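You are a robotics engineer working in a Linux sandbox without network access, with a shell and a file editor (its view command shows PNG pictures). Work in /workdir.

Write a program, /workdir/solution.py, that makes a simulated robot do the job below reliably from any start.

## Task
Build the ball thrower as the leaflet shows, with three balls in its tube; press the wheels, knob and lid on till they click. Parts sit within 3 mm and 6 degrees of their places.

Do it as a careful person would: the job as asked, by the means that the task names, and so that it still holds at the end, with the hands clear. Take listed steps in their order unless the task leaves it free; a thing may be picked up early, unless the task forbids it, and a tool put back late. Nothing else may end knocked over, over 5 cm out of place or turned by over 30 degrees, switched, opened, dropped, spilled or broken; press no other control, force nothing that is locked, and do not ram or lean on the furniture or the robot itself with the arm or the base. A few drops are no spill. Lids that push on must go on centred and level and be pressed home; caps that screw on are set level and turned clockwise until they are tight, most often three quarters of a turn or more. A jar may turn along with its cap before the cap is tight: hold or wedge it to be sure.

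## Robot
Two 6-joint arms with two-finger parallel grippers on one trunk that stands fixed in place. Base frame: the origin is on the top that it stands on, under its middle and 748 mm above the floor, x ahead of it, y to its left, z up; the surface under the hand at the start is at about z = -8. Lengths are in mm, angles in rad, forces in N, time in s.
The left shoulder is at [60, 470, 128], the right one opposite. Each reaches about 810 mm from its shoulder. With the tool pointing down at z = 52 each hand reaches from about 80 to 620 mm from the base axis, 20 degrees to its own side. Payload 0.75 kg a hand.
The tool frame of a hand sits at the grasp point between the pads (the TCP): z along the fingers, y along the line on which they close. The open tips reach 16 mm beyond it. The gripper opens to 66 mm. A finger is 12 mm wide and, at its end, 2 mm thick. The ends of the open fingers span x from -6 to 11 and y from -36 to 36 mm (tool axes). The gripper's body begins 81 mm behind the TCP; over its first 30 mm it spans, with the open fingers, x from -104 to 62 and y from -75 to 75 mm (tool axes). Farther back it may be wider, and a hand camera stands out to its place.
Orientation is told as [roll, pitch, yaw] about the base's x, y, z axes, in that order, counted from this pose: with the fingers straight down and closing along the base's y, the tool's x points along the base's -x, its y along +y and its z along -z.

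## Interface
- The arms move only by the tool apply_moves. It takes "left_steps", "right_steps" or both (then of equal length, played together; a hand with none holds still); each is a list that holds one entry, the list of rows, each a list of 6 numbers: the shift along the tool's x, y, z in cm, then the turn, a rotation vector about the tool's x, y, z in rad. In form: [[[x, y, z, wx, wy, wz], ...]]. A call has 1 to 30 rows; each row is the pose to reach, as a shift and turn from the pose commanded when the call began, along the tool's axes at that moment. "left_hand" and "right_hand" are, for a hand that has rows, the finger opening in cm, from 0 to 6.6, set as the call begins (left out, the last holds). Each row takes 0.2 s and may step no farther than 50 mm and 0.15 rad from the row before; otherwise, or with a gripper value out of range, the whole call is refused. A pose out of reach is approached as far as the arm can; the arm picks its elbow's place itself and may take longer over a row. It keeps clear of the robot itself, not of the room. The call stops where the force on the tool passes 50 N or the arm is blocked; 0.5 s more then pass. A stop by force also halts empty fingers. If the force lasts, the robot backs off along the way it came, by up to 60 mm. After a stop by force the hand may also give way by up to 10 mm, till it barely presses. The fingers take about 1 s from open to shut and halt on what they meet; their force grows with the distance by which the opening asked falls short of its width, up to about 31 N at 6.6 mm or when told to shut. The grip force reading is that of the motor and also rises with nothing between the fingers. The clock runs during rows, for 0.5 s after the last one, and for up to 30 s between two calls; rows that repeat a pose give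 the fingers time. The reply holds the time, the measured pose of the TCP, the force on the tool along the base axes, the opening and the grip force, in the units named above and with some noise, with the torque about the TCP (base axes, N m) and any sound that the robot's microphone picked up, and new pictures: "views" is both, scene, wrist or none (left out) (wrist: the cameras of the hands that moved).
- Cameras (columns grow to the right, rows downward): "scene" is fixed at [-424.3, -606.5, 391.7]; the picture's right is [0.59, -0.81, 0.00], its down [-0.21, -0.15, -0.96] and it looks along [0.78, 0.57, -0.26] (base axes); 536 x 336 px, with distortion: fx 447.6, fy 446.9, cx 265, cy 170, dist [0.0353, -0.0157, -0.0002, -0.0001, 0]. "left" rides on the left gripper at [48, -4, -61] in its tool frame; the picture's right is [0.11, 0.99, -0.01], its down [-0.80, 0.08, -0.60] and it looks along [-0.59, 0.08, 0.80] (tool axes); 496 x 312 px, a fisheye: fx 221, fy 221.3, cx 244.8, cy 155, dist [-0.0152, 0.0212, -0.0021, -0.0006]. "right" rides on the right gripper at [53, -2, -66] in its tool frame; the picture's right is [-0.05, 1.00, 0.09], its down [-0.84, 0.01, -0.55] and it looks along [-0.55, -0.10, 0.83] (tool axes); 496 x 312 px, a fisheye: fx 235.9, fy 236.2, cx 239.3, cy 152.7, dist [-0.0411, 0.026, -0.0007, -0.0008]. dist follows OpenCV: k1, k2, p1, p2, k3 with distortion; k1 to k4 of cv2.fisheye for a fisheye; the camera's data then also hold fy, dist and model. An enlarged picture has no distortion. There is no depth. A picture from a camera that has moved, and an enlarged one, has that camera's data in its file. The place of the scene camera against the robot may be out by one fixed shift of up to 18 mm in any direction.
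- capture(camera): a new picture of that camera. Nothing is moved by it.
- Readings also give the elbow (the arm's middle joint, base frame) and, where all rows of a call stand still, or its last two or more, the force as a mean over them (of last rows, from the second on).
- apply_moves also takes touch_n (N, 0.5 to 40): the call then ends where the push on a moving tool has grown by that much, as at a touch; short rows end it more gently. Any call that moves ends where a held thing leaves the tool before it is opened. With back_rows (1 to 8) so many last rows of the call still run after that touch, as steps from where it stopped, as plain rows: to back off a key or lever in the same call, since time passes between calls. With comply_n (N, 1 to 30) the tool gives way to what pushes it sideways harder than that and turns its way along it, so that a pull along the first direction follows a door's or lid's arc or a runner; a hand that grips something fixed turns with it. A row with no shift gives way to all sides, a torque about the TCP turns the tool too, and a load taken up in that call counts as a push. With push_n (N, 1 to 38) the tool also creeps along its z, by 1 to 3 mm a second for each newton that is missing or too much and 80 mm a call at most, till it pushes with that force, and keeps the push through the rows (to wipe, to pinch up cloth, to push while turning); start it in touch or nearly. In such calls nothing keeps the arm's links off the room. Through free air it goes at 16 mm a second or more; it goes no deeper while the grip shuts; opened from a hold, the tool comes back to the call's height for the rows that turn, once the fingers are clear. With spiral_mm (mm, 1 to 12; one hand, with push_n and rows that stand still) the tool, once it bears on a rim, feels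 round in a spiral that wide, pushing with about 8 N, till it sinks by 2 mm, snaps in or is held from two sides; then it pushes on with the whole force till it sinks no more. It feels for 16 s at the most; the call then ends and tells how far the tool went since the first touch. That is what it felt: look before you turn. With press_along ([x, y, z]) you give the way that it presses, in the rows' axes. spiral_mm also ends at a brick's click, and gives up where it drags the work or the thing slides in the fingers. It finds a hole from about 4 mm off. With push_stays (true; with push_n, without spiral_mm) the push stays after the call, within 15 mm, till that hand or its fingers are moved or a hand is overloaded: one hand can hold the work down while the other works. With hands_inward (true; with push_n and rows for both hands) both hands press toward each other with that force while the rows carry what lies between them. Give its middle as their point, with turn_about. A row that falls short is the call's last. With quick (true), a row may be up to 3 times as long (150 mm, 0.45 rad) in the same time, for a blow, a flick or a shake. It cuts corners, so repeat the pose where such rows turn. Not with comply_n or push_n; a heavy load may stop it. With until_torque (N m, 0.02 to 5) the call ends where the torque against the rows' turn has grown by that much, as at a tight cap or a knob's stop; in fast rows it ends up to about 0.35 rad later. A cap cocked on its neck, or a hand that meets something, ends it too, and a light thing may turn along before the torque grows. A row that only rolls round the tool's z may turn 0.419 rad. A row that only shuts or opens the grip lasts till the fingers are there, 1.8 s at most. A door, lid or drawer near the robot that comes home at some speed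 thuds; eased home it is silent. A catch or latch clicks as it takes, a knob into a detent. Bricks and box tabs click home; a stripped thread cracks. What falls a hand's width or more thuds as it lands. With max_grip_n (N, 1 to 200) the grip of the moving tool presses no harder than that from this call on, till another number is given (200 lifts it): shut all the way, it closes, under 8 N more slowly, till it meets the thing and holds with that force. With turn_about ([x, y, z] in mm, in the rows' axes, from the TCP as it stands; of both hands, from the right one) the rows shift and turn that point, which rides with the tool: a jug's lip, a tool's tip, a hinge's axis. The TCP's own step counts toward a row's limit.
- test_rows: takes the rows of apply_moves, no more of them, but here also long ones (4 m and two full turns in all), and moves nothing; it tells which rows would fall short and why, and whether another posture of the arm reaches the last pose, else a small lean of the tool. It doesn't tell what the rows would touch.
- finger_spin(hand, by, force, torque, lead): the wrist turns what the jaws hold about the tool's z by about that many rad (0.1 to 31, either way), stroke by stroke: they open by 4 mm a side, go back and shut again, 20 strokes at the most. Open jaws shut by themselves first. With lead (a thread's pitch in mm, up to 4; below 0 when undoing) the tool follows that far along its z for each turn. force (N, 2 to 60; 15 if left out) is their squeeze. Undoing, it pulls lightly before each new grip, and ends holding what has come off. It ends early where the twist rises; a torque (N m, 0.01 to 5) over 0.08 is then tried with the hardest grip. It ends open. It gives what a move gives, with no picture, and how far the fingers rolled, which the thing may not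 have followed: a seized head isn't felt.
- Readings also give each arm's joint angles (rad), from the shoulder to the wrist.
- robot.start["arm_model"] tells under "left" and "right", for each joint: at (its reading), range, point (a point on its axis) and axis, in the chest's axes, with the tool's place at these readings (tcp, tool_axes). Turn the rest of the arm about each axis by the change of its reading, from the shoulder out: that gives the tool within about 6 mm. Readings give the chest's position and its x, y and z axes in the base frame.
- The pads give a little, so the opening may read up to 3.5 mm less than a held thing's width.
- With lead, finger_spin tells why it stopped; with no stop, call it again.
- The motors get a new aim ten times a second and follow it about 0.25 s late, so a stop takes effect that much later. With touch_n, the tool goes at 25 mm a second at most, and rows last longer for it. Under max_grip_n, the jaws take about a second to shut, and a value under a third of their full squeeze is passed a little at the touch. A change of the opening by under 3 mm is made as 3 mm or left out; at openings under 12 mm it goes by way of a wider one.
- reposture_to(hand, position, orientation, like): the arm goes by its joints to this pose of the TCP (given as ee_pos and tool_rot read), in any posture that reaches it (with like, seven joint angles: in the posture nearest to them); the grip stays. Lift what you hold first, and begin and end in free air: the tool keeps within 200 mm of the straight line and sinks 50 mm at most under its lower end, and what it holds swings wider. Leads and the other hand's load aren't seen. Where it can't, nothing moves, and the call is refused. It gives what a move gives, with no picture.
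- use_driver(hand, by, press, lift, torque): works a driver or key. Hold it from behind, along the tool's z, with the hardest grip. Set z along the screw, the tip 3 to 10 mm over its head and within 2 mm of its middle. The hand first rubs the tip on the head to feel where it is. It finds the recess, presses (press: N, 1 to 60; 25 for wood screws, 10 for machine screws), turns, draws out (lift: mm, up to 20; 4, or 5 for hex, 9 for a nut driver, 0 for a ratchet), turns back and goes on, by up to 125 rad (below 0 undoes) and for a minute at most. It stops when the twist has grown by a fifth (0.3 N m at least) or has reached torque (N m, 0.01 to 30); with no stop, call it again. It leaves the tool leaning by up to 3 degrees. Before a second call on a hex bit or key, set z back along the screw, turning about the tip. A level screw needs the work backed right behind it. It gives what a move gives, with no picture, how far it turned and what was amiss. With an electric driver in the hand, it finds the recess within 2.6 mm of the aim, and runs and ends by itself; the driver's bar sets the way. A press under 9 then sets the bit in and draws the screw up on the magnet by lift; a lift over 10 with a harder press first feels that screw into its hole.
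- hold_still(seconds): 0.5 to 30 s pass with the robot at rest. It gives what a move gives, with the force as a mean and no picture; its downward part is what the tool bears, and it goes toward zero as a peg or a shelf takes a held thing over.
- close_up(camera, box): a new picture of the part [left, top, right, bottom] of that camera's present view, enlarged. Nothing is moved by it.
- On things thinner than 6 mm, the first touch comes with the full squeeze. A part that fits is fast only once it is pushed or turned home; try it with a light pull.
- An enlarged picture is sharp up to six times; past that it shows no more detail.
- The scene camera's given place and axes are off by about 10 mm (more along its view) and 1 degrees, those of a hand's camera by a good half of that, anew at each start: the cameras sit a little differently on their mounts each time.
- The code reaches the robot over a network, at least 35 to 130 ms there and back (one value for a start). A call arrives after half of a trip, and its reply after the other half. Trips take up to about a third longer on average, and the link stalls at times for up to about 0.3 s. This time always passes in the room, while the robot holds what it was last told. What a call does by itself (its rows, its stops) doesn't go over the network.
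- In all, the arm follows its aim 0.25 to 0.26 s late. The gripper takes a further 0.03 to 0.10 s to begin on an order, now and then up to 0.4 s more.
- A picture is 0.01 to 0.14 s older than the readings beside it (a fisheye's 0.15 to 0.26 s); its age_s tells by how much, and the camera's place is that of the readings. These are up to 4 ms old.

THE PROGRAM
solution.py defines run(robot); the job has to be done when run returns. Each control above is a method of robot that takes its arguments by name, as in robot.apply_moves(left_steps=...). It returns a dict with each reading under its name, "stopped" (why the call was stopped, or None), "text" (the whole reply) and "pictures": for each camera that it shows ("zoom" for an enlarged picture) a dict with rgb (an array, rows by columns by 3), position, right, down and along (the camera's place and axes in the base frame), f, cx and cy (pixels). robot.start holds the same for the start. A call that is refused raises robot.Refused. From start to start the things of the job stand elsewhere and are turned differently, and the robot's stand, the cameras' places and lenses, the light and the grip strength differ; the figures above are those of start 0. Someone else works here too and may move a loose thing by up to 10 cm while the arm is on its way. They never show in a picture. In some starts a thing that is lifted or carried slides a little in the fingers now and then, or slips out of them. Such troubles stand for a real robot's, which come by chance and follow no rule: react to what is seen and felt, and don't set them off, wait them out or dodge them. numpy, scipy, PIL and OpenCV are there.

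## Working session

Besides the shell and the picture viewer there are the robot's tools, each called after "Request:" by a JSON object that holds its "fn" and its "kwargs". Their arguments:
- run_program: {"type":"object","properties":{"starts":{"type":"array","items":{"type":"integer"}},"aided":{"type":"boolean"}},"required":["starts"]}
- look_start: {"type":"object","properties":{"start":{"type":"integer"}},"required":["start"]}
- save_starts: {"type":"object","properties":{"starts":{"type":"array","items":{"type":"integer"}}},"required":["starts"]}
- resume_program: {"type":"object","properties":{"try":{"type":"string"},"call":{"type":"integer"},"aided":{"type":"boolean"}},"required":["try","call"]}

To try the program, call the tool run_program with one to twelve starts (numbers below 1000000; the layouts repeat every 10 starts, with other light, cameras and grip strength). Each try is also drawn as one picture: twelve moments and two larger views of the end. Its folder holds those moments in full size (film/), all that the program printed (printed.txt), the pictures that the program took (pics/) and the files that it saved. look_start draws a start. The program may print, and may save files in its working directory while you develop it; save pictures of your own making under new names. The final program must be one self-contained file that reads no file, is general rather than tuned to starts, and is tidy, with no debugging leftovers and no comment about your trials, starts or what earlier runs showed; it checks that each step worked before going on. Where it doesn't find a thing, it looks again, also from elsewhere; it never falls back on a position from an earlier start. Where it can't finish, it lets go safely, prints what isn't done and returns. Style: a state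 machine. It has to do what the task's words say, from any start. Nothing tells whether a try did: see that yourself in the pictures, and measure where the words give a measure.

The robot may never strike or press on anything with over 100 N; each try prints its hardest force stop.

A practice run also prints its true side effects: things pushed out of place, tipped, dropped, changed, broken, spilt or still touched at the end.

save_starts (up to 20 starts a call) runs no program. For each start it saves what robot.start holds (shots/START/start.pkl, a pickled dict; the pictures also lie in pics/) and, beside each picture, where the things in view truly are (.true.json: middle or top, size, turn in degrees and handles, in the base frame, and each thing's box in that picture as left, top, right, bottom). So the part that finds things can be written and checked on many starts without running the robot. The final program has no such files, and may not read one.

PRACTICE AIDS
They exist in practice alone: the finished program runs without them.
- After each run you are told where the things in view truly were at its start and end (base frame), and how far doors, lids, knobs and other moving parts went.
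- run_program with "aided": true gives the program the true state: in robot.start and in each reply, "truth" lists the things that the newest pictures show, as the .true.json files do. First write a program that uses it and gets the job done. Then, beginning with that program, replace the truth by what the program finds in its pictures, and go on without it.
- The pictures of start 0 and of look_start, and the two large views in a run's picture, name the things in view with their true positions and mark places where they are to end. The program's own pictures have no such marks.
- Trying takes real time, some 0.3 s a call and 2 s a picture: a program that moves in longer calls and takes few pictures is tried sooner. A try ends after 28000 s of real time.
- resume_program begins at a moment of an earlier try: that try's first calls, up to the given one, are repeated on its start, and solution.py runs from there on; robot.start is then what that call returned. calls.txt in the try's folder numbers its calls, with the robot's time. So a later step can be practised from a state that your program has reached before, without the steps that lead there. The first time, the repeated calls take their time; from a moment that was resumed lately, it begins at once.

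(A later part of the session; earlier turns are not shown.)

```bash
cd /workdir && cat src/c_kit.py src/d_kin.py src/e_arm.py
```

```text
# ---------------------------------------------------------------- the kit, at the scale of a 40 mm ball

DECK = 30.0
LEAFLET_SLOPE = 0.566


def base_solids():
    signs = list(itertools.product((-1, 1), repeat=2))
    plate = Hull([(sx * (128.3 + r * np.cos(a)), sy * (93.2 + r * np.sin(a)), z) for sx, sy in signs
                  for a in (0, np.pi / 4, np.pi / 2) for z, r in ((2.4, 3), (5.5, 6.1), (26.9, 6.1), (DECK, 3))], "blue")
    outlet = Hull([(x, 20.9 * np.cos(a), 83.7 + 20.9 * np.sin(a)) for a in np.arange(20) * np.pi / 10
                   for x in (-58, -56.7)], "black")
    solids = [plate, outlet, box(-88, 0, 62, 62, 25, 108, "blue", 3.1), collar(-88, 0, 25.6, 108, 125, 4.35),
              Lathe([(22.8, 108, "mirror"), (22.8, 108.3, "mirror"), (0, 108.3)], -88, 0),
              box(-75, 66, 60, 28, 29, 30.3, "brown"),
              Lathe([(6.8, DECK, "steel"), (6.8, 33.5, "steel"), (3, 33.5, "steel"), (3, 44.6, "steel"), (0, 44.6)], -20, -68)]
    solids += fence(10, 0, 121, 35.1, DECK, 38.1, 3.2) + fence(100.7, 0, 35.6, 41, DECK, 38.4, 3.2)
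    solids += fence(-90, -70, 49, 28.9, DECK, 39.7, 3.2)
    for side in (-1, 1):
        solids += fence(40, side * 87, 31, 9, DECK, 40.4, 3.2) + [collar(40, side * 47, 17.8, DECK, 47.2, 3.65)]
    return solids


BASE_BULK = [box(0, 0, 269, 198.6, 2, DECK, "blue"), box(-88, 0, 62, 62, DECK, 108, "blue"),
             Lathe([(30, 108, "black"), (30, 125, "black"), (23, 125, "mirror"), (0, 125)], -88, 0)]


def finger_tips(opening):
    """The front part of both fingers in the tool's frame, as exactly as the camera sees it."""
    sections = ((16, (-3.2, 6.86), (0.5, 2.13)), (-30, (-18.68, 16.44), (4.47, 21.04)))
    return [Hull([(x, side * (opening / 2 + y), z) for z, xs, ys in sections for x in xs for y in ys], "finger")
            for side in (-1, 1)]


def finger_covers(opening):
    """Both fingers whole, a little too large: what they hide is never matched."""
    sections = ((17, (-5, 8), (-0.5, 3.5)), (-30, (-21, 18), (3, 22)), (-50, (-28, 24), (4, 24)), (-75, (-25, 25), (5, 23)))
    return [Hull([(x, side * (opening / 2 + y), z) for z, xs, ys in sections for x in xs for y in ys], "finger")
            for side in (-1, 1)]


def hand_points(opening):
    """Points over the outside of the hand, in the tool's frame."""
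    fingers = [(x, side * (opening / 2 + y), z) for side in (-1, 1)
               for z, xs, ys in ((16, (-4, 7), (0, 3)), (2, (-8, 10), (1, 8)), (-14, (-13, 0, 13), (15,)),
                                 (-30, (-19, 0, 17), (21,)), (-50, (-28, 0, 24), (5, 24)))
               for x in xs for y in ys]
    blocks = (((-22, 22), range(-75, 76, 25), (-72,)), ((42, 64), (-18, 18), (-60,)), ((-110, -85, -60), (-25, 0, 25), (-90,)),
              ((-110, -35, 62), (-35, 35), (-130,)), ((-35, 35), (-75, 75), (-105,)), ((-40, 40), (-40, 40), (-170, -220)))
    return np.array(fingers + [point for block in blocks for point in itertools.product(*block)], float)


def disc(radius, height, bevel, paint):
    return Lathe([(radius, 0, paint), (radius, height - bevel, paint), (radius - bevel, height, paint), (0, height)])


class Kind:
    """A kind of part. Each grip is a point to pinch and the yaws of the hand that suit it."""

    def __init__(self, name, size, symmetry, solids, grips, marks, creases=False):
        self.name, self.size, self.solids, self.grips = name, np.array(size, float), solids, grips
        self.marks, self.creases, paint = marks, creases, marks[0][0]
        self.round = symmetry == ROUND
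        self.turns = np.array([flat_pose(0, 0, 0, 2 * np.pi * n / symmetry) for n in range(symmetry)])
        self.bulk = [disc(size[0] / 2, size[2], 1, paint) if self.round else box(0, 0, *size[:2], 0, size[2], paint)]


ROUND = 24
ALONG, ACROSS = (0.0,), (np.pi / 2,)
CHUTE = Kind("chute", (120, 34, 38.5), 2,
             [Hull([(x, y, z) for x in (-60, 60) for y, z in ((0, 0), (side, 0), (side, 38.5), (0, 31.2))], "white")
              for side in (-17, 17)],
             [((x, 0, 22), ALONG) for x in (0, -20, 20)], [("white", 34, 34, 0)], creases=True)
MOTOR = Kind("motor", (35, 35, 60), ROUND,
             [Lathe([(17.3, 0, "steel"), (17.3, 20.3, "black"), (17.3, 34.8, "steel"), (17.3, 38.2, "steel"),
                     (15.8, 39.7, "steel"), (7.9, 39.7, "brass"), (7.9, 42.8, "brass"), (3.9, 42.8, "steel"),
                     (3.9, 60, "steel"), (0, 60)])],
             [((0, 0, 31), ALONG)], [("black", 28, 24, 14), ("brass", 42, 14, 0)], creases=True)
WHEEL = Kind("wheel", (56, 56, 18), ROUND,
             [Lathe([(26.1, 0, "green"), (28, 1.9, "green"), (28, 16.1, "green"), (26.1, 18, "green"),
                     (17, 18.2, "white"), (5.4, 18.2, "black"), (0, 18.2)])],
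             [((0, 0, 10.5), ALONG)], [("green", 14, 20, 23)])
RAMP = Kind("ramp", (32, 39.5, 54), 1,
            [Hull([(x, y, z) for y in (-19.7, 19.7) for x, z in ((-16, 0), (16, 0), (16, 54.2), (12.2, 54), (-16, 30.8))],
                  "orange")],
            [((2, 0, 25), (0, np.pi)), ((0, 0, 20), (np.pi / 2, -np.pi / 2))], [("orange", 25, 50, 0)], creases=True)
GUARD = Kind("guard", (30, 182, 87), 2,
             [box(0, 0, 30, 182, 80, 87, "red", 1.2)] + [box(0, y, 30, 8, 0, 81, "red", 1.2) for y in (-87, 87)],
             [((0, y, 78), ACROSS) for y in (0, -25, 25)], [("red", 84, 45, 0)])
KNOB = Kind("knob", (28, 28, 20), ROUND, [disc(14, 20, 1.8, "white")], [((0, 0, 11), ALONG)], [("white", 19, 28, 0)])
BATTERY = Kind("battery", (48, 28, 52), 2,
               [box(0, 0, 48, 28, 0, 52, "black", 2),
                Hull([(sx * x, sy * y, z) for sx in (-1, 1) for sy in (-1, 1) for x, y in ((24.2, 12.2), (22.2, 14.2))
                      for z in (36.5, 43.5)], "yellow")],
               [((0, 0, 34), ALONG + ACROSS)], [("black", 50, 40, 0), ("yellow", 40, 14, 20)])
TUBE = Kind("tube", (49, 49, 130), ROUND,
            [Lathe([(24.4, 21.5, "ring"), (24.4, 26, "glass"), (24.4, 104, "ring"), (24.4, 108.5)])],
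            [((0, 0, 112), ALONG)], [("ring", 106, 5, 24.4), ("ring", 24, 5, 24.4)])
BALL = Kind("ball", (40, 40, 40), ROUND, [Sphere(20, "yellow")], [((0, 0, 20), ALONG)], [("yellow", 28, 40, 0)])
LID = Kind("lid", (57, 57, 18.3), ROUND, [disc(28.5, 18.3, 1.6, "blue")], [((0, 0, 10.5), ALONG)], [("blue", 14, 57, 0)])
HOLDER = Kind("holder", (210, 52, 14), 2, [box(0, 0, 198, 50, 0, 8, "wood")], [], [("wood", 8, 60, 0)])

STAND = Body([disc(58, 60, 1, "steel"), Hull([(x + lean, y, z) for lean, z in ((0, 0), (-70, 450)) for x in (-60, 32)
                                              for y in (-32, 32)], "steel")]
             + [box(15, side * 470, 270, 180, -20, 10, "black") for side in (-1, 1)]
             + [box(10, side * 470, 230, 130, 0, 150, "black") for side in (-1, 1)], np.eye(4))


class Step:
    """One part to fit: its seat on the base, how far above it is let go, how far above that it first touches."""

    def __init__(self, kind, seat, entry, clicks=False, fall=0.0):
        self.kind, self.seat, self.entry, self.clicks, self.fall = kind, np.array(seat, float), entry, clicks, fall


def leaflet_steps():
    return ([Step(CHUTE, (10, 0, DECK), 8)]
            + [Step(MOTOR, (40, y, DECK), 17) for y in (47, -47)]
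            + [Step(WHEEL, (40, y, 73.3), 16.5, clicks=True) for y in (47, -47)]
            + [Step(RAMP, (101.3, 0, DECK), 8.5), Step(GUARD, (40, 0, DECK), 10.5),
               Step(KNOB, (-20, -68, 33.5), 11, clicks=True), Step(BATTERY, (-90, -70, DECK), 10), Step(TUBE, (-88, 0, 108), 17)]
            + [Step(BALL, (-88, 0, z), 6, fall=233 - z) for z in (108, 148, 188)]
            + [Step(LID, (-88, 0, 223), 15, clicks=True)])


# ---------------------------------------------------------------- kinematics and calibration

JOINTS = [0, 1, 3, 4, 5, 6]


def read_pose(reply, hand):
    roll, pitch, yaw = reply[hand + "_tool_rot"]
    frame = pose(reply[hand + "_ee_pos"])
    frame[:3, :3] = turn((0, 0, yaw)) @ turn((0, pitch, 0)) @ turn((roll, 0, 0)) @ np.diag([-1.0, 1.0, -1.0])
    return frame


def tool_pose(position, yaw, lean=0.0):
    """The tool pointing down, its camera behind it as seen along yaw, its tips leaning ahead."""
    return pose(position, (0, 0, yaw)) @ pose(vector=(0, np.pi - lean, 0))


class Chain:
    """One arm's geometry, with the errors of its joint readings and the true place of its camera."""

    def __init__(self, start, hand):
        model = start["arm_model"][hand]
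        points = np.array(model["point"] + [model["tcp"]]) + np.round(start["chest position"])
        self.shoulder = points[1]
        self.upper, self.fore, self.wrist = norm(points[[3, 5, 7]] - points[[1, 3, 5]])
        zero = (self.angles(read_pose(start, hand)) - np.array(start[hand + "_joint angles"])[JOINTS]) * (0, 1, 1, 0, 1, 0)
        self.low, self.high = np.array(model["range"])[JOINTS].T + zero
        self.low[2] = 0.2
        self.offsets = np.zeros(6)
        self.mount = inverse(read_pose(start, hand)) @ View(start["pictures"][hand]).told

    def frames(self, angles):
        frame, found = pose(self.shoulder), []
        for angle, axis, length in zip(angles, (2, 1, 1, 2, 1, 2), (0, self.upper, self.fore, 0, 0, self.wrist)):
            found.append((frame[:3, 3], frame[:3, axis]))
            frame = frame @ pose(vector=np.eye(3)[axis] * angle)
            frame[:3, 3] += frame[:3, 2] * length
        return frame, found

    def tool(self, angles):
        return self.frames(angles)[0]

    def jacobian(self, angles, point):
        origins, axes = (np.array(column) for column in zip(*self.frames(angles)[1]))
        return np.r_[np.cross(axes, point - origins).T, axes.T]

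    def angles(self, tool):
        """Joint angles for one pose or a stack of poses; beyond reach the elbow comes out straight."""
        wrist = tool[..., :3, 3] - tool[..., :3, 2] * self.wrist - self.shoulder
        swing = np.arctan2(wrist[..., 1], wrist[..., 0])
        bend = np.arccos(np.clip((norm(wrist) ** 2 - self.upper ** 2 - self.fore ** 2) / (2 * self.upper * self.fore), -1, 1))
        lift = (np.arctan2(norm(wrist[..., :2]), wrist[..., 2])
                - np.arctan2(self.fore * np.sin(bend), self.upper + self.fore * np.cos(bend)))
        level = np.stack([-np.sin(swing), np.cos(swing), 0 * swing], -1)
        along = np.stack([np.sin(lift + bend) * np.cos(swing), np.sin(lift + bend) * np.sin(swing), np.cos(lift + bend)], -1)
        rest = np.stack([np.cross(level, along), level, along], -2) @ tool[..., :3, :3]
        return np.stack([swing, lift, bend, np.arctan2(rest[..., 1, 2], rest[..., 0, 2]),
                         np.arccos(np.clip(rest[..., 2, 2], -1, 1)), np.arctan2(rest[..., 2, 1], -rest[..., 2, 0])], -1)

    def readings(self, tool):
        return self.angles(tool) - self.offsets

    def leeway(self, tool):
        """How far, in rad, a true pose keeps from the joints' limits and from a straight wrist."""
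        angles = self.readings(tool)
        return np.minimum(np.minimum(angles - self.low, self.high - angles).min(-1), angles[..., 4] - 0.25)

    def within_reach(self, tool):
        """The pose, drawn toward the shoulder as far as the arm's length demands."""
        wrist = tool[:3, 3] - tool[:3, 2] * self.wrist - self.shoulder
        spare = np.sqrt(max((0.98 * (self.upper + self.fore)) ** 2 - wrist[2] ** 2, 0)) - norm(wrist[:2])
        return shifted(tool, unit(wrist * (1, 1, 0)) * min(spare, 0))

    def line(self, start, goal, stride):
        """Joint readings along a straight line, turning the way that the joints allow."""
        first, last = self.angles(start), self.angles(goal)
        swept = sum(norm(gap(*(self.tool(first + (last - first) * (n + end) / 4) for end in (0, 1)))[3:]) for n in range(4))
        count = int(max(norm(gap(goal, start)[:3]) / stride, swept / 0.085)) + 1
        shares = np.arange(1, count + 1)[:, None] / count
        frames = np.array([self.tool(angles) for angles in first + (last - first) * shares])
        frames[:, :3, 3] = start[:3, 3] + (goal[:3, 3] - start[:3, 3]) * shares
        return np.clip(self.readings(frames), self.low + 0.06, self.high - 0.06)

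    def find_camera(self, picture, opening):
        """Places the camera on the hand by where the fingers appear in its picture."""
        view = View(picture, self.mount)
        fingers = Body(finger_tips(opening), np.eye(4))
        outline = Outline(view, fingers, density=10)
        grid = np.arange(-20, 21, 2.0)
        shifts = np.array(list(itertools.product(grid, grid[3:-3], grid)))
        pixels = view.project(outline.local + shifts[:, None])
        outward = 4 * outline.across * np.sign(outline.change[:, :1])
        contrast = np.log((view.colours(pixels + outward).max(-1) + 15) / (view.colours(pixels - outward).max(-1) + 15))
        fingers.frame = pose(shifts[contrast.clip(-0.7, 0.7).mean(1).argmax()])
        fit = Fit([view], fingers, stiffness(7, 0.006), spans=(6, 4, 3, 2, 2), anchor=np.eye(4))
        if fit.share > 0.5:
            self.mount = inverse(fingers.frame) @ self.mount
        return fit.share > 0.5


class Shot(View):
    """A picture of a hand's camera, with the joint readings that it was taken at."""

    def __init__(self, picture, chain, read, opening):
        super().__init__(picture)
        self.chain, self.read = chain, read
        self.fingers = [Body(finger_covers(opening))]
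        self.place()

    def place(self):
        self.fingers[0].frame = self.chain.tool(self.read + self.chain.offsets)
        self.frame = self.fingers[0].frame @ self.chain.mount


class Sighting:
    """The base's pose in one camera's frame, per unit of its scale."""

    def __init__(self, view, base, fit):
        self.chain, self.angles = view.chain, view.read
        self.relative = inverse(view.frame) @ base.frame
        self.relative[:3, 3] /= base.scale
        spread = np.linalg.inv(fit.information + stiffness(100, 1)) + np.linalg.inv(stiffness(0.5, 0.003))
        self.weight = np.linalg.inv(spread)


def calibrate(chains, sightings, base):
    """Fits joint errors, camera mounts and the base's place and scale to all sightings; gives each one's misfit."""
    tolerance = np.r_[[0.025, 0.015, 0.015, 0.05, 0.03, 0.05, 1.0, 0.7, 1.5, 0.005, 0.005, 0.005] * len(chains),
                      200, 200, 200, 1, 0.3]
    total = np.zeros(len(tolerance))
    for attempt in range(8):
        matrix, pull, misfits = np.diag(tolerance ** -2), -total / tolerance ** 2, []
        for sighting in sightings:
            chain, first = sighting.chain, 12 * chains.index(sighting.chain)
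            tool = chain.tool(sighting.angles + chain.offsets)
            camera = tool @ chain.mount
            seen = camera @ sighting.relative
            lever = seen[:3, 3] - camera[:3, 3]
            seen[:3, 3] = camera[:3, 3] + lever * base.scale
            rows = np.zeros((6, len(tolerance)))
            rows[:, first:first + 6] = chain.jacobian(sighting.angles + chain.offsets, seen[:3, 3])
            rows[:3, first + 6:first + 9] = rows[3:, first + 9:first + 12] = tool[:3, :3]
            rows[:3, first + 9:first + 12] = np.cross(tool[:3, :3].T, lever * base.scale).T
            rows[[0, 1, 2, 5], [-5, -4, -3, -2]] = -1
            rows[:3, -1] = lever
            error = gap(base.frame, seen)
            misfits.append(np.sqrt(error @ sighting.weight @ error / 6))
            weight = sighting.weight / (1 + (misfits[-1] / max(2.0, 100 / 3 ** attempt)) ** 2)
            matrix, pull = matrix + rows.T @ weight @ rows, pull + rows.T @ weight @ error
        step = np.linalg.solve(matrix, pull)
        total += step
        for chain, own in zip(chains, step[:-5].reshape(-1, 12)):
            chain.offsets, chain.mount = chain.offsets + own[:6], nudged(chain.mount, own[6:])
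        base.frame, base.scale = nudged(base.frame, np.r_[step[-5:-2], 0, 0, step[-2]]), base.scale + step[-1]
    return np.array(misfits)


# ---------------------------------------------------------------- moving a soft arm

SLACK = np.array([2.8, 10.5, 5.5, 1.0, 1.5, 2.0]) / 1000
SPRING = np.array([67.0, 330.0, 240.0, 65.0, 110.0, 10.0]) * 1000
SAG = np.array([0, -0.01, 0, 0, 0, 0])
WIDE = 66.0


class Trouble(Exception):
    """A step did not work."""


class Arm:
    """Drives one arm by true poses. A joint rests short of its aim by its slack, plus a bias that is learnt on the way."""

    def __init__(self, robot, hand):
        self.robot, self.hand, self.chain = robot, hand, Chain(robot.start, hand)
        self.side, self.clicks = np.sign(self.chain.shoulder[1]), 0
        self.note(robot.start)
        self.restart()

    def note(self, reply):
        self.reply = reply
        self.read = self.chain.angles(read_pose(reply, self.hand))
        self.opening, self.load = reply[self.hand + "_grip_width"], reply[self.hand + "_force"][2]
        heard = "".join(line for line in reply.get("text", "").splitlines() if line.startswith("heard"))
        self.clicks += "snap" in heard or "click" in heard

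    def restart(self):
        self.target, self.aim, self.bias, self.way = self.read, self.read, SAG.copy(), np.zeros(6)

    @property
    def angles(self):
        return self.read + self.chain.offsets

    @property
    def tool(self):
        return self.chain.tool(self.angles)

    def play(self, aims, **options):
        path = [self.aim]
        for aim in aims:
            step = gap(self.chain.tool(aim), self.chain.tool(path[-1]))
            path += list(np.linspace(path[-1], aim, int(max(norm(step[:3]) / 42, norm(step[3:]) / 0.12)) + 2)[1:])
        for first in range(1, len(path), 20):
            batch, origin = path[first:first + 20], inverse(self.chain.tool(self.aim))
            steps = [origin @ self.chain.tool(aim) for aim in batch]
            rows = [np.r_[step[:3, 3] / 10, turn_vector(step[:3, :3])].tolist() for step in steps]
            self.note(self.robot.apply_moves(**{self.hand + "_steps": [rows]}, **options))
            self.aim = batch[-1]
            if self.reply["stopped"] or np.abs(self.aim - self.read).max() > 0.2:
                self.restart()
                raise Trouble(f"the {self.hand} arm fell short: {self.reply['stopped']}")

    def glide(self, targets, **options):
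        """Passes through these joint readings and rests at the last."""
        aims = []
        for target in targets:
            self.way = np.where(np.abs(target - self.target) > 0.0012, np.sign(target - self.target), self.way)
            self.target = target
            aims.append(target + self.bias + self.way * SLACK)
        self.play(aims + aims[-1:], **options)

    def move(self, *goals, stride=30.0, **options):
        """Goes through free air on straight lines."""
        starts, self.target = (self.tool,) + goals, self.read
        self.glide(np.vstack([self.chain.line(start, goal, stride) for start, goal in zip(starts, goals)]), **options)
        self.bias = self.bias + self.target - self.read

    def grip(self, opening, rows=4, **options):
        self.play([self.aim] * rows, **{self.hand + "_hand": min(opening, WIDE) / 10}, **options)

    def look(self):
        self.play([self.aim])
        return Shot(self.robot.capture(camera=self.hand)["pictures"][self.hand], self.chain, self.read, self.opening)

    def miss(self, goal, point):
        """How far a point that rides with the tool lies from its place at the goal: x, y, z and yaw."""
        return np.r_[apply(self.tool, point) - apply(goal, point), gap(self.tool, goal)[5]]

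    def trim(self, point, miss):
        """Lets the wrist make up for this sideways miss of the point."""
        slopes = self.chain.jacobian(self.angles, apply(self.tool, point))[[0, 1, 5], 3:]
        self.bias[3:] -= np.clip(np.linalg.solve(slopes, miss[[0, 1, 3]]), -0.01, 0.01)

    def sink(self, goal, *heights):
        self.glide([self.chain.readings(raised(goal, height)) for height in heights])

    def hover(self, goal, point, height):
        """Comes down to this height over the goal, so that every joint has taken up its slack for the way on."""
        self.move(raised(goal, height + 8), stride=12)
        for attempt in range(7):
            self.sink(goal, height + 8, height + 8, height + 4, height)
            miss = self.miss(goal, point)
            if norm(miss[:2]) < 0.8 + 0.1 * attempt and abs(miss[2]) < 2:
                return
            self.bias = self.bias + 0.6 * (self.target - self.read)

    def lower(self, goal, point, entry, floor):
        """Feels its way down to the floor, most gently near the entry; gives the point's height over the goal."""
        height = entry + 3
        while True:
            height = max(height - (2.5 if height > entry - 4 else 5), floor)
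            self.sink(goal, height)
            above = self.miss(goal, point)[2]
            if height == floor or above - height > (2.5 if self.load > 5 else 4.5):
                return above

    def push(self, goal, point, force):
        """Aims at the goal as if a load of this force bore up on the point."""
        angles = self.chain.angles(goal)
        self.target = angles - self.chain.offsets
        aim = self.target + self.bias + self.way * SLACK - force * self.chain.jacobian(angles, apply(goal, point))[2] / SPRING
        self.play([(self.aim + aim) / 2, aim, aim])
```

```bash
cd /workdir && cat src/f_find.py src/g_plan.py src/h_bench.py
```

```text
# ---------------------------------------------------------------- finding things anywhere on the table

CELL = 4.0
GRID = np.stack(np.meshgrid(np.arange(-20, 680, CELL), np.arange(-620, 620, CELL), [0.0], indexing="ij"), -1)[:, :, 0]


def around(reach, step, heights=(0.0,)):
    line = np.arange(-(reach // step), reach // step + 1) * step
    return np.array([(x, y, z) for x in line for y in line for z in heights if np.hypot(x, y) <= reach + step / 2])


def contrast(views, body, others, shifts, width, density=5.0):
    """For each shift of the body, the share of its outline across which the pictures change colour as they should."""
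    total, count = np.zeros(len(shifts)), 8
    for view in views:
        outline = Outline(view, body, others, density)
        if not len(outline.local):
            continue
        points = body.world(outline.local)
        pixels = view.project(points)
        pixels = pixels + np.tensordot(shifts, view.project(points + np.eye(3)[:, None]) - pixels, 1)
        aside = outline.across * max(1.3, width * view.focal[0] / norm(view.eye - body.frame[:3, 3]))
        step = sample(view.tones, pixels + aside) - sample(view.tones, pixels - aside)
        expected = TONES[outline.paint[0]] - TONES[outline.paint[1]]
        along = (step * unit(expected)).sum(-1)
        match = np.clip(along / (0.7 * norm(expected) + 1e-6), 0, 1) * (along / (norm(step) + 1e-6)) ** 2
        total += np.where(outline.either, 0.6 * np.minimum(norm(step) / 0.2, 1), match).sum(1)
        count += len(points)
    return total / count


def depth_image(view, others):
    coarse = np.stack(np.meshgrid(*(np.arange(3, size, 6) for size in view.size)), -1)
    depth = cast([*others, *view.fingers], view.eye, view.rays(coarse.reshape(-1, 2)))[0].reshape(coarse.shape[:2])
    depth = cv2.erode((depth * view.shows(coarse, 0)).astype(np.float32), np.ones((3, 3)))
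    return cv2.resize(depth, tuple(view.size), interpolation=cv2.INTER_NEAREST)


def hints(views, marks, table, scale, others=()):
    """Map over the table of how well the views agree on the marks: paint at a height, of a width, in a ring or patch."""
    chart, depths = 1.0, [depth_image(view, others) for view in views]
    for paint, height, width, radius in marks:
        total, weight, points = 0.0, 0.1, GRID + UP * (table + height * scale)
        for view, depth in zip(views, depths):
            window = np.ones((2 * int(0.6 * width * view.focal[0] / max(view.eye[2] - points[0, 0, 2], 90)) + 3,) * 2)
            likeness = cv2.morphologyEx(view.likeness(PAINT[paint]), cv2.MORPH_TOPHAT, window)
            pixels, away = view.project(points), norm(points - view.eye)
            worth = view.shows(pixels) * (sample(depth, pixels) > away) * (300 / np.maximum(away, 200)) ** 3
            total, weight = total + worth * sample(likeness, pixels), weight + worth
        span = np.arange(-int((radius + 2 * width) / CELL), int((radius + 2 * width) / CELL) + 1) * CELL
        off = (np.hypot(span, span[:, None]) - radius * scale) / width
        core, rim = np.exp(-(off / 0.45) ** 2), np.exp(-off ** 2)
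        chart = chart * np.maximum(cv2.filter2D(total / weight, -1, core / core.sum() - 0.8 * rim / rim.sum()), 0)
    return chart


def peaks(chart, apart, count):
    chart = chart.copy()
    for _ in range(count):
        spot = GRID[np.unravel_index(chart.argmax(), chart.shape)]
        chart[norm(GRID - spot) < apart] = -1
        yield spot


def sight_base(view, base, reach, turns, others=()):
    """Searches one view for the base near its supposed pose; gives the best body and its fit."""
    shifts, guesses = around(reach, 6, (-20, 0, 20) if reach > 20 else (0,)), []
    for angle in turns:
        rough = Body(BASE_BULK, base.frame @ flat_pose(0, 0, 0, angle), base.scale)
        scores = contrast([view], rough, others, shifts, 7, density=8)
        guesses.append((scores.max(), shifted(rough.frame, shifts[scores.argmax()])))
    found = []
    for _, frame in sorted(guesses, key=lambda guess: -guess[0])[:1 + len(turns) // 8]:
        body = Body(base.solids, frame, base.scale)
        found.append((body, Fit([view], body, stiffness(30, 0.08), others, (12, 8, 5, 3, 2))))
    return max(found, key=lambda pair: pair[1].share * min(pair[1].count, 150))


def find_leaflet(views, base, others):
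    """The leaning sheet behind the base, as the plane on which the views agree about its print."""
    prints = []
    for view in views:
        level = np.log(view.smooth[..., 0] + 14)
        detail = np.clip(cv2.GaussianBlur(level, (0, 0), 2) - cv2.GaussianBlur(level, (0, 0), 6), -0.15, 0.15)
        prints.append(detail * (depth_image(view, [base, *others]) > 1000))
    across, height = np.meshgrid(np.arange(-380, 381, 10.0), np.arange(30, 200, 14.0))
    sheet = np.stack([height * LEAFLET_SLOPE, across, height], -1)

    def sharpness(frame):
        pixels = [view.project(apply(frame, sheet)) for view in views]
        seen = np.array([sample(image, at) * view.shows(at) for view, image, at in zip(views, prints, pixels)])
        return (seen.sum(0) ** 2 - (seen ** 2).sum(0)).sum(0)

    frame = max((flat_pose(*base.frame[:3, 3] + (x, 0, 0), yaw) for x in range(90, 320, 12) for yaw in np.arange(-8, 9) * 0.06),
                key=lambda frame: sharpness(frame).sum())
    middle = across[0, np.convolve(np.sqrt(np.maximum(sharpness(frame), 0)), np.ones(int(36 * base.scale)), "same").argmax()]
    ends = middle + np.array([-230, 230]) * base.scale
    section = ((-8, 0), (190, 0), (285 * LEAFLET_SLOPE - 8, 285), (190, 285))
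    return Body([Hull([(x, y, z) for y in ends for x, z in section], "white")], frame)


class Thing(Body):
    """A part of the kit."""

    def __init__(self, kind, frame, scale):
        super().__init__(kind.solids, frame, scale, kind.creases)
        self.kind = kind

    @property
    def bulk(self):
        return Body(self.kind.bulk, self.frame, self.scale)

    @property
    def middle(self):
        return self.world(UP * self.kind.size[2] / 2)

    @property
    def skin(self):
        """Points over its bulk, in its own frame."""
        length, width, height = self.kind.size
        if self.kind.round:
            rim = [apply(frame, (length / 2, 0, 0))[:2] for frame in self.kind.turns[::3]]
        else:
            rim = itertools.product(*(np.linspace(-side / 2, side / 2, int(side / 25) + 2) for side in (length, width)))
        return np.array([(x, y, z) for x, y in rim for z in (0, height)]) * self.scale


def visible(view, points, others):
    clear = cast([*others, *view.fingers], view.eye, unit(points - view.eye))[0] > norm(points - view.eye)
    return (clear & view.shows(view.project(points))).mean()


def worth(view, points, others):
    return visible(view, points, others) / norm(points.mean(0) - view.eye)


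def best_views(views, points, others, count):
    """The views of one hand that show most of the points from nearest by."""
    ranked = sorted(views, key=lambda view: -worth(view, points, others))
    return [view for view in ranked if view.chain is ranked[0].chain][:count]


def agreement(views, thing, others):
    """Correlation between the views and a drawing of the thing with a little of the table round it."""
    pairs = [np.zeros((0, 2, 3))]
    for view in views:
        half = 0.65 * norm(thing.kind.size) * view.focal[0] / norm(view.eye - thing.middle)
        line = np.arange(-half, half, max(1, half / 45))
        pixels = np.stack(np.meshgrid(line, line), -1) + view.project(thing.middle)
        _, paint, normal, owner = cast([thing, *others, *view.fingers], view.eye, view.rays(pixels.reshape(-1, 2)))
        near = cv2.dilate((owner == 0).astype(np.uint8).reshape(len(line), -1), np.ones((7, 7))).ravel() > 0
        near &= (owner <= 0) & view.shows(pixels).ravel() & ((paint != PAINT["steel"]) | (normal[:, 2] < 0.5))
        drawn = tone(PALETTE[paint] * (0.68 + 0.32 * np.maximum(normal[:, 2:], 0)))
        if near.any():
            both = np.stack([drawn, sample(view.tones, pixels).reshape(-1, 3)], 1)[near]
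            pairs.append(both - both.mean(0))
    drawn, seen = np.vstack(pairs).transpose(1, 0, 2)
    return (drawn * seen).sum() / np.sqrt(((drawn ** 2).sum() + 0.2) * ((seen ** 2).sum() + 0.1 * (drawn ** 2).sum() + 0.2))


def match(views, kind, frames, scale, others, reach):
    """The best fit of a kind of part near any of the poses, and how well it agrees with the views."""
    step = 2 if kind.round else 4
    shifts, guesses = around(reach, step), []
    for frame in frames:
        scores = contrast(views, Thing(kind, frame, scale), others, shifts, 0.8 * step)
        guesses.append((scores.max(), shifted(frame, shifts[scores.argmax()])))
    things = [Thing(kind, frame, scale) for _, frame in sorted(guesses, key=lambda guess: -guess[0])[:4]]
    for thing in things:
        Fit(views, thing, stiffness((20, 20, 1.5), (0.003, 0.003, 0.003 if kind.round else 0.3)), others, (5, 3, 2), 3)
    return max(((agreement(views, thing, others), thing) for thing in things), key=lambda pair: pair[0])


def candidates(views, kind, table, scale, others, count):
    chart = hints(views, kind.marks, table, scale, others)
    for other in others:
        chart[other.distance(GRID + UP * (table + 15)) < 5] = 0
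    for spot in peaks(chart, max(36, kind.size[:2].mean() * 0.7), count):
        near = best_views(views, spot + around(kind.size[:2].max() / 2, 10, (table, table + kind.size[2])), others, 4)
        yaws = [0] if kind.round else np.arange(0, 2 * np.pi / len(kind.turns), 12 / kind.size[:2].max())
        frames = [flat_pose(*spot[:2], table + (10 * scale if kind is BALL else 0), yaw) for yaw in yaws]
        yield match(near, kind, frames, scale, others, 12 + np.ptp(kind.size[:2]) / 2)


# ---------------------------------------------------------------- choosing grips and routes

PINCH = np.array([1.0, 0.0, 9.0])
TIPS = np.array([2.0, 0.0, 16.0])
LEANS = np.array([0, 0.12, 0.24, 0.36, 0.48, 0.62, -0.12, -0.24, -0.36, -0.48, -0.62])
HOPELESS = 50.0


def carried(frames, points):
    return points @ np.swapaxes(frames[..., :3, :3], -1, -2) + frames[..., None, :3, 3]


def clearance(points, obstacles):
    return np.min([obstacle.distance(points).min(-1) for obstacle in obstacles], axis=0)


class Hold:
    """A way to hold a kind of part: the tool's pose in the part's frame."""

    def __init__(self, kind, scale, point, yaw, lean):
        self.frame = tool_pose(np.multiply(point, scale), yaw, lean) @ pose(-PINCH)
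        self.width = np.abs(self.frame[:3, 1]) @ kind.size * scale
        self.opening = min(self.width + 16, WIDE)
        self.cost = norm(np.array(point[:2])) / 25 + self.width / 100


def reach_costs(arm, holds, frames, obstacles):
    """For each hold and each pose of a part, how awkward it is to reach and how near the hand comes to other things."""
    tools = frames[None] @ np.array([hold.frame for hold in holds])[:, None]
    leeway = np.minimum(arm.chain.leeway(tools), arm.chain.leeway(pose(UP * 40) @ tools))
    costs = np.where(leeway > 0.1, 5 * np.maximum(0.45 - leeway, 0) + 6 * (1 + tools[..., 2, 2]), np.inf)
    fit = np.isfinite(costs)
    if fit.any():
        hands = np.array([hand_points(hold.opening) for hold in holds])[fit.nonzero()[0]]
        room = clearance(carried(tools[fit], hands), obstacles)
        costs[fit] += np.interp(room, (-30, -2, 1, 4, 10, 25), (500, HOPELESS, 8, 2, 0.4, 0))
        costs[fit] += 0.05 * np.abs(arm.chain.angles(tools[fit])[:, 5])
    return costs


class Transfer:
    """The best way for one arm to take a thing from one pose to another, or to poses that look the same."""

    def __init__(self, arm, thing, start, goal, obstacles):
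        kind, self.arm, self.thing = thing.kind, arm, thing
        holds = [Hold(kind, thing.scale, point, yaw, lean) for point, yaws in kind.grips for yaw in yaws for lean in LEANS]
        taking = reach_costs(arm, holds, start @ kind.turns, obstacles)
        leaving = reach_costs(arm, holds, goal @ kind.turns, obstacles) if np.isfinite(taking).any() else taking
        costs = taking.min(1) + leaving.min(1) + [hold.cost for hold in holds]
        best = costs.argmin()
        self.cost, self.hold = costs[best], holds[best]
        self.start, self.goal = start @ kind.turns[taking[best].argmin()], goal @ kind.turns[leaving[best].argmin()]


def best_transfer(arms, thing, start, goal, obstacles):
    return min((Transfer(arm, thing, start, goal, obstacles) for arm in arms), key=lambda transfer: transfer.cost)


def free_places(thing, table, shoulders, obstacles):
    """Poses on the table with room for the thing, as near to all of these shoulders as may be."""
    spots = GRID + UP * (table + 5)
    room = np.min([obstacle.distance(spots) for obstacle in obstacles], axis=0) - thing.kind.size[:2].min() / 2
    chart = 1000 + 5 * np.minimum(room, 30) - np.max([norm(spots - shoulder) for shoulder in shoulders], axis=0).clip(350)
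    chart *= (room > 10) & (np.abs(GRID[..., 0] - 290) < 210) & (np.abs(GRID[..., 1]) < 300)
    for spot in peaks(chart, 60, 6):
        for yaw in np.arange(0, 2 * np.pi / len(thing.kind.turns), 0.524):
            frame = flat_pose(*spot[:2], table, yaw)
            if clearance(apply(frame, thing.skin), obstacles) > 10:
                yield frame


def route(arm, goal, points, obstacles):
    """Up, across and down, no higher than the things in the way demand."""
    start, routes, chain = arm.tool, [], arm.chain
    for height in max(start[2, 3], goal[2, 3]) + np.arange(0, 260, 20):
        corners = [chain.within_reach(raised(end, height - end[2, 3])) for end in (start, goal)]
        tools = np.array([chain.tool(read + chain.offsets) for read in chain.line(*corners, 15)])
        routes.append((clearance(carried(tools, points), obstacles).min(), corners))
        if routes[-1][0] > 25 or height > 380:
            break
    return max(routes, key=lambda pair: pair[0])[1] + [goal]


class SocketSearch:
    """Where a socket may truly lie (x, y, yaw), given the places at which the part has come down on its rim."""

    def __init__(self, kind, tool):
        lever = 0.0 if kind.round else kind.size[:2].max() / 2
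        spread = np.random.default_rng(0).standard_t(4, (700, 3)).clip(-5, 5) * (1.0, 0.7, 0.004)
        self.guesses = spread @ turn(UP * yaw_of(tool @ pose(vector=(0, np.pi, 0)))).T * (1, 1, not kind.round)
        self.metric, self.odds = np.array([1, 1, lever]), np.ones(len(spread))
        self.nearness = np.exp(-(norm((self.guesses[:, None] - self.guesses) * self.metric) / 1.1) ** 2)

    def best(self):
        return self.guesses[(self.nearness @ self.odds).argmax()]

    def rule_out(self, place):
        self.odds *= 1 - 0.85 * np.exp(-(norm((self.guesses - place) * self.metric) / 0.9) ** 4)


# ---------------------------------------------------------------- what is known of the bench

SURE = {WHEEL: 0.5, BALL: 0.45, GUARD: 0.55, RAMP: 0.55, LID: 0.55, HOLDER: 0.4,
        BATTERY: 0.42, CHUTE: 0.55, MOTOR: 0.45, TUBE: 0.22, KNOB: 0.58}


class Bench:
    """The base, the loose parts, the fitted parts and what else must not be hit."""

    def __init__(self, chains):
        self.chains, self.base = chains, Body(base_solids(), np.eye(4))
        self.loose, self.fitted, self.fixtures = [], [], [STAND]

    @property
    def table(self):
        return self.base.frame[2, 3]

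    @property
    def scale(self):
        return self.base.scale

    @property
    def block(self):
        return Body(BASE_BULK, self.base.frame, self.scale)

    def seat(self, step):
        return self.base.frame @ pose(step.seat * self.scale)

    def parts(self, but=None):
        return ([Thing(step.kind, self.seat(step), self.scale) for step in self.fitted]
                + [thing for thing in self.loose if thing is not but])

    def obstacles(self, but=None):
        return [self.block, *self.fixtures] + [thing.bulk for thing in self.parts(but)]

    def calibrate(self, shots):
        """Finds the base, and by it the scale of the kit, the table's height and the errors of both arms."""
        chart = hints(shots, [("blue", DECK, 220, 0)], 0, 1) * (np.abs(GRID[..., 1]) < 320)
        self.base.frame = pose(next(peaks(chart, 100, 1)))
        deck, mounts, sightings = self.base.world(around(120, 20, (DECK,))), [chain.mount for chain in self.chains], []
        for shot in sorted(shots, key=lambda shot: -worth(shot, deck, ())):
            known = min(sum(sighting.chain is shot.chain for sighting in sightings), 3)
            turns = np.arange(48) * np.pi / 24 if not sightings else (0,) if known == 3 else (-0.1, 0, 0.1)
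            seen, fit = sight_base(shot, self.base, (80, 40, 40, 12)[known], turns)
            if fit.share < 0.55 or fit.count < 60:
                continue
            if not sightings:
                self.base.frame = flat_pose(*seen.frame[:3, 3], yaw_of(seen.frame))
            sightings.append(Sighting(shot, seen, fit))
            for chain, mount in zip(self.chains, mounts):
                chain.offsets, chain.mount = np.zeros(6), mount
            calibrate(self.chains, sightings, self.base)
            for other in shots:
                other.place()
        return all(sum(sighting.chain is chain for sighting in sightings) >= 5 for chain in self.chains)

    def sight(self, shot):
        """The base as this shot shows it, or None; the bench follows where it has slid to."""
        seen = Body(self.base.solids, self.base.frame, self.scale)
        fit = Fit([shot], seen, stiffness((5, 5, 2), (0.008, 0.008, 0.03)), self.parts(), (10, 5, 3, 2))
        if fit.share < 0.5 or fit.count < 40:
            return None
        self.base.frame = flat_pose(*seen.frame[:2, 3], self.table, yaw_of(seen.frame))
        return seen

    def relocate(self, shots):
        """Finds the base again, also if it has been moved."""
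        frame, deck = self.base.frame, self.base.world(around(120, 20, (DECK,)))
        for shot in sorted(shots, key=lambda shot: -worth(shot, deck, ()))[:4]:
            seen, _ = sight_base(shot, self.base, 120, np.arange(-6, 7) * 0.12)
            self.base.frame = flat_pose(*seen.frame[:2, 3], self.table, yaw_of(seen.frame))
            if self.sight(shot):
                return True
            self.base.frame = frame
        return False

    def find_parts(self, shots, kinds):
        self.loose, self.fixtures = [], [STAND]
        for kind, sure in SURE.items():
            if kind is BATTERY:
                self.fixtures.append(find_leaflet(shots, self.block, self.parts()))
            others = [self.block, *self.fixtures, *self.parts()]
            wanted = kinds.count(kind)
            found = list(candidates(shots, kind, self.table, self.scale, others, wanted + 3)) if wanted else []
            for score, thing in sorted(found, key=lambda pair: -pair[0]):
                if wanted and score > sure and all(other.bulk.distance(thing.middle) > 8 for other in self.loose):
                    self.loose.append(thing)
                    wanted -= 1
```

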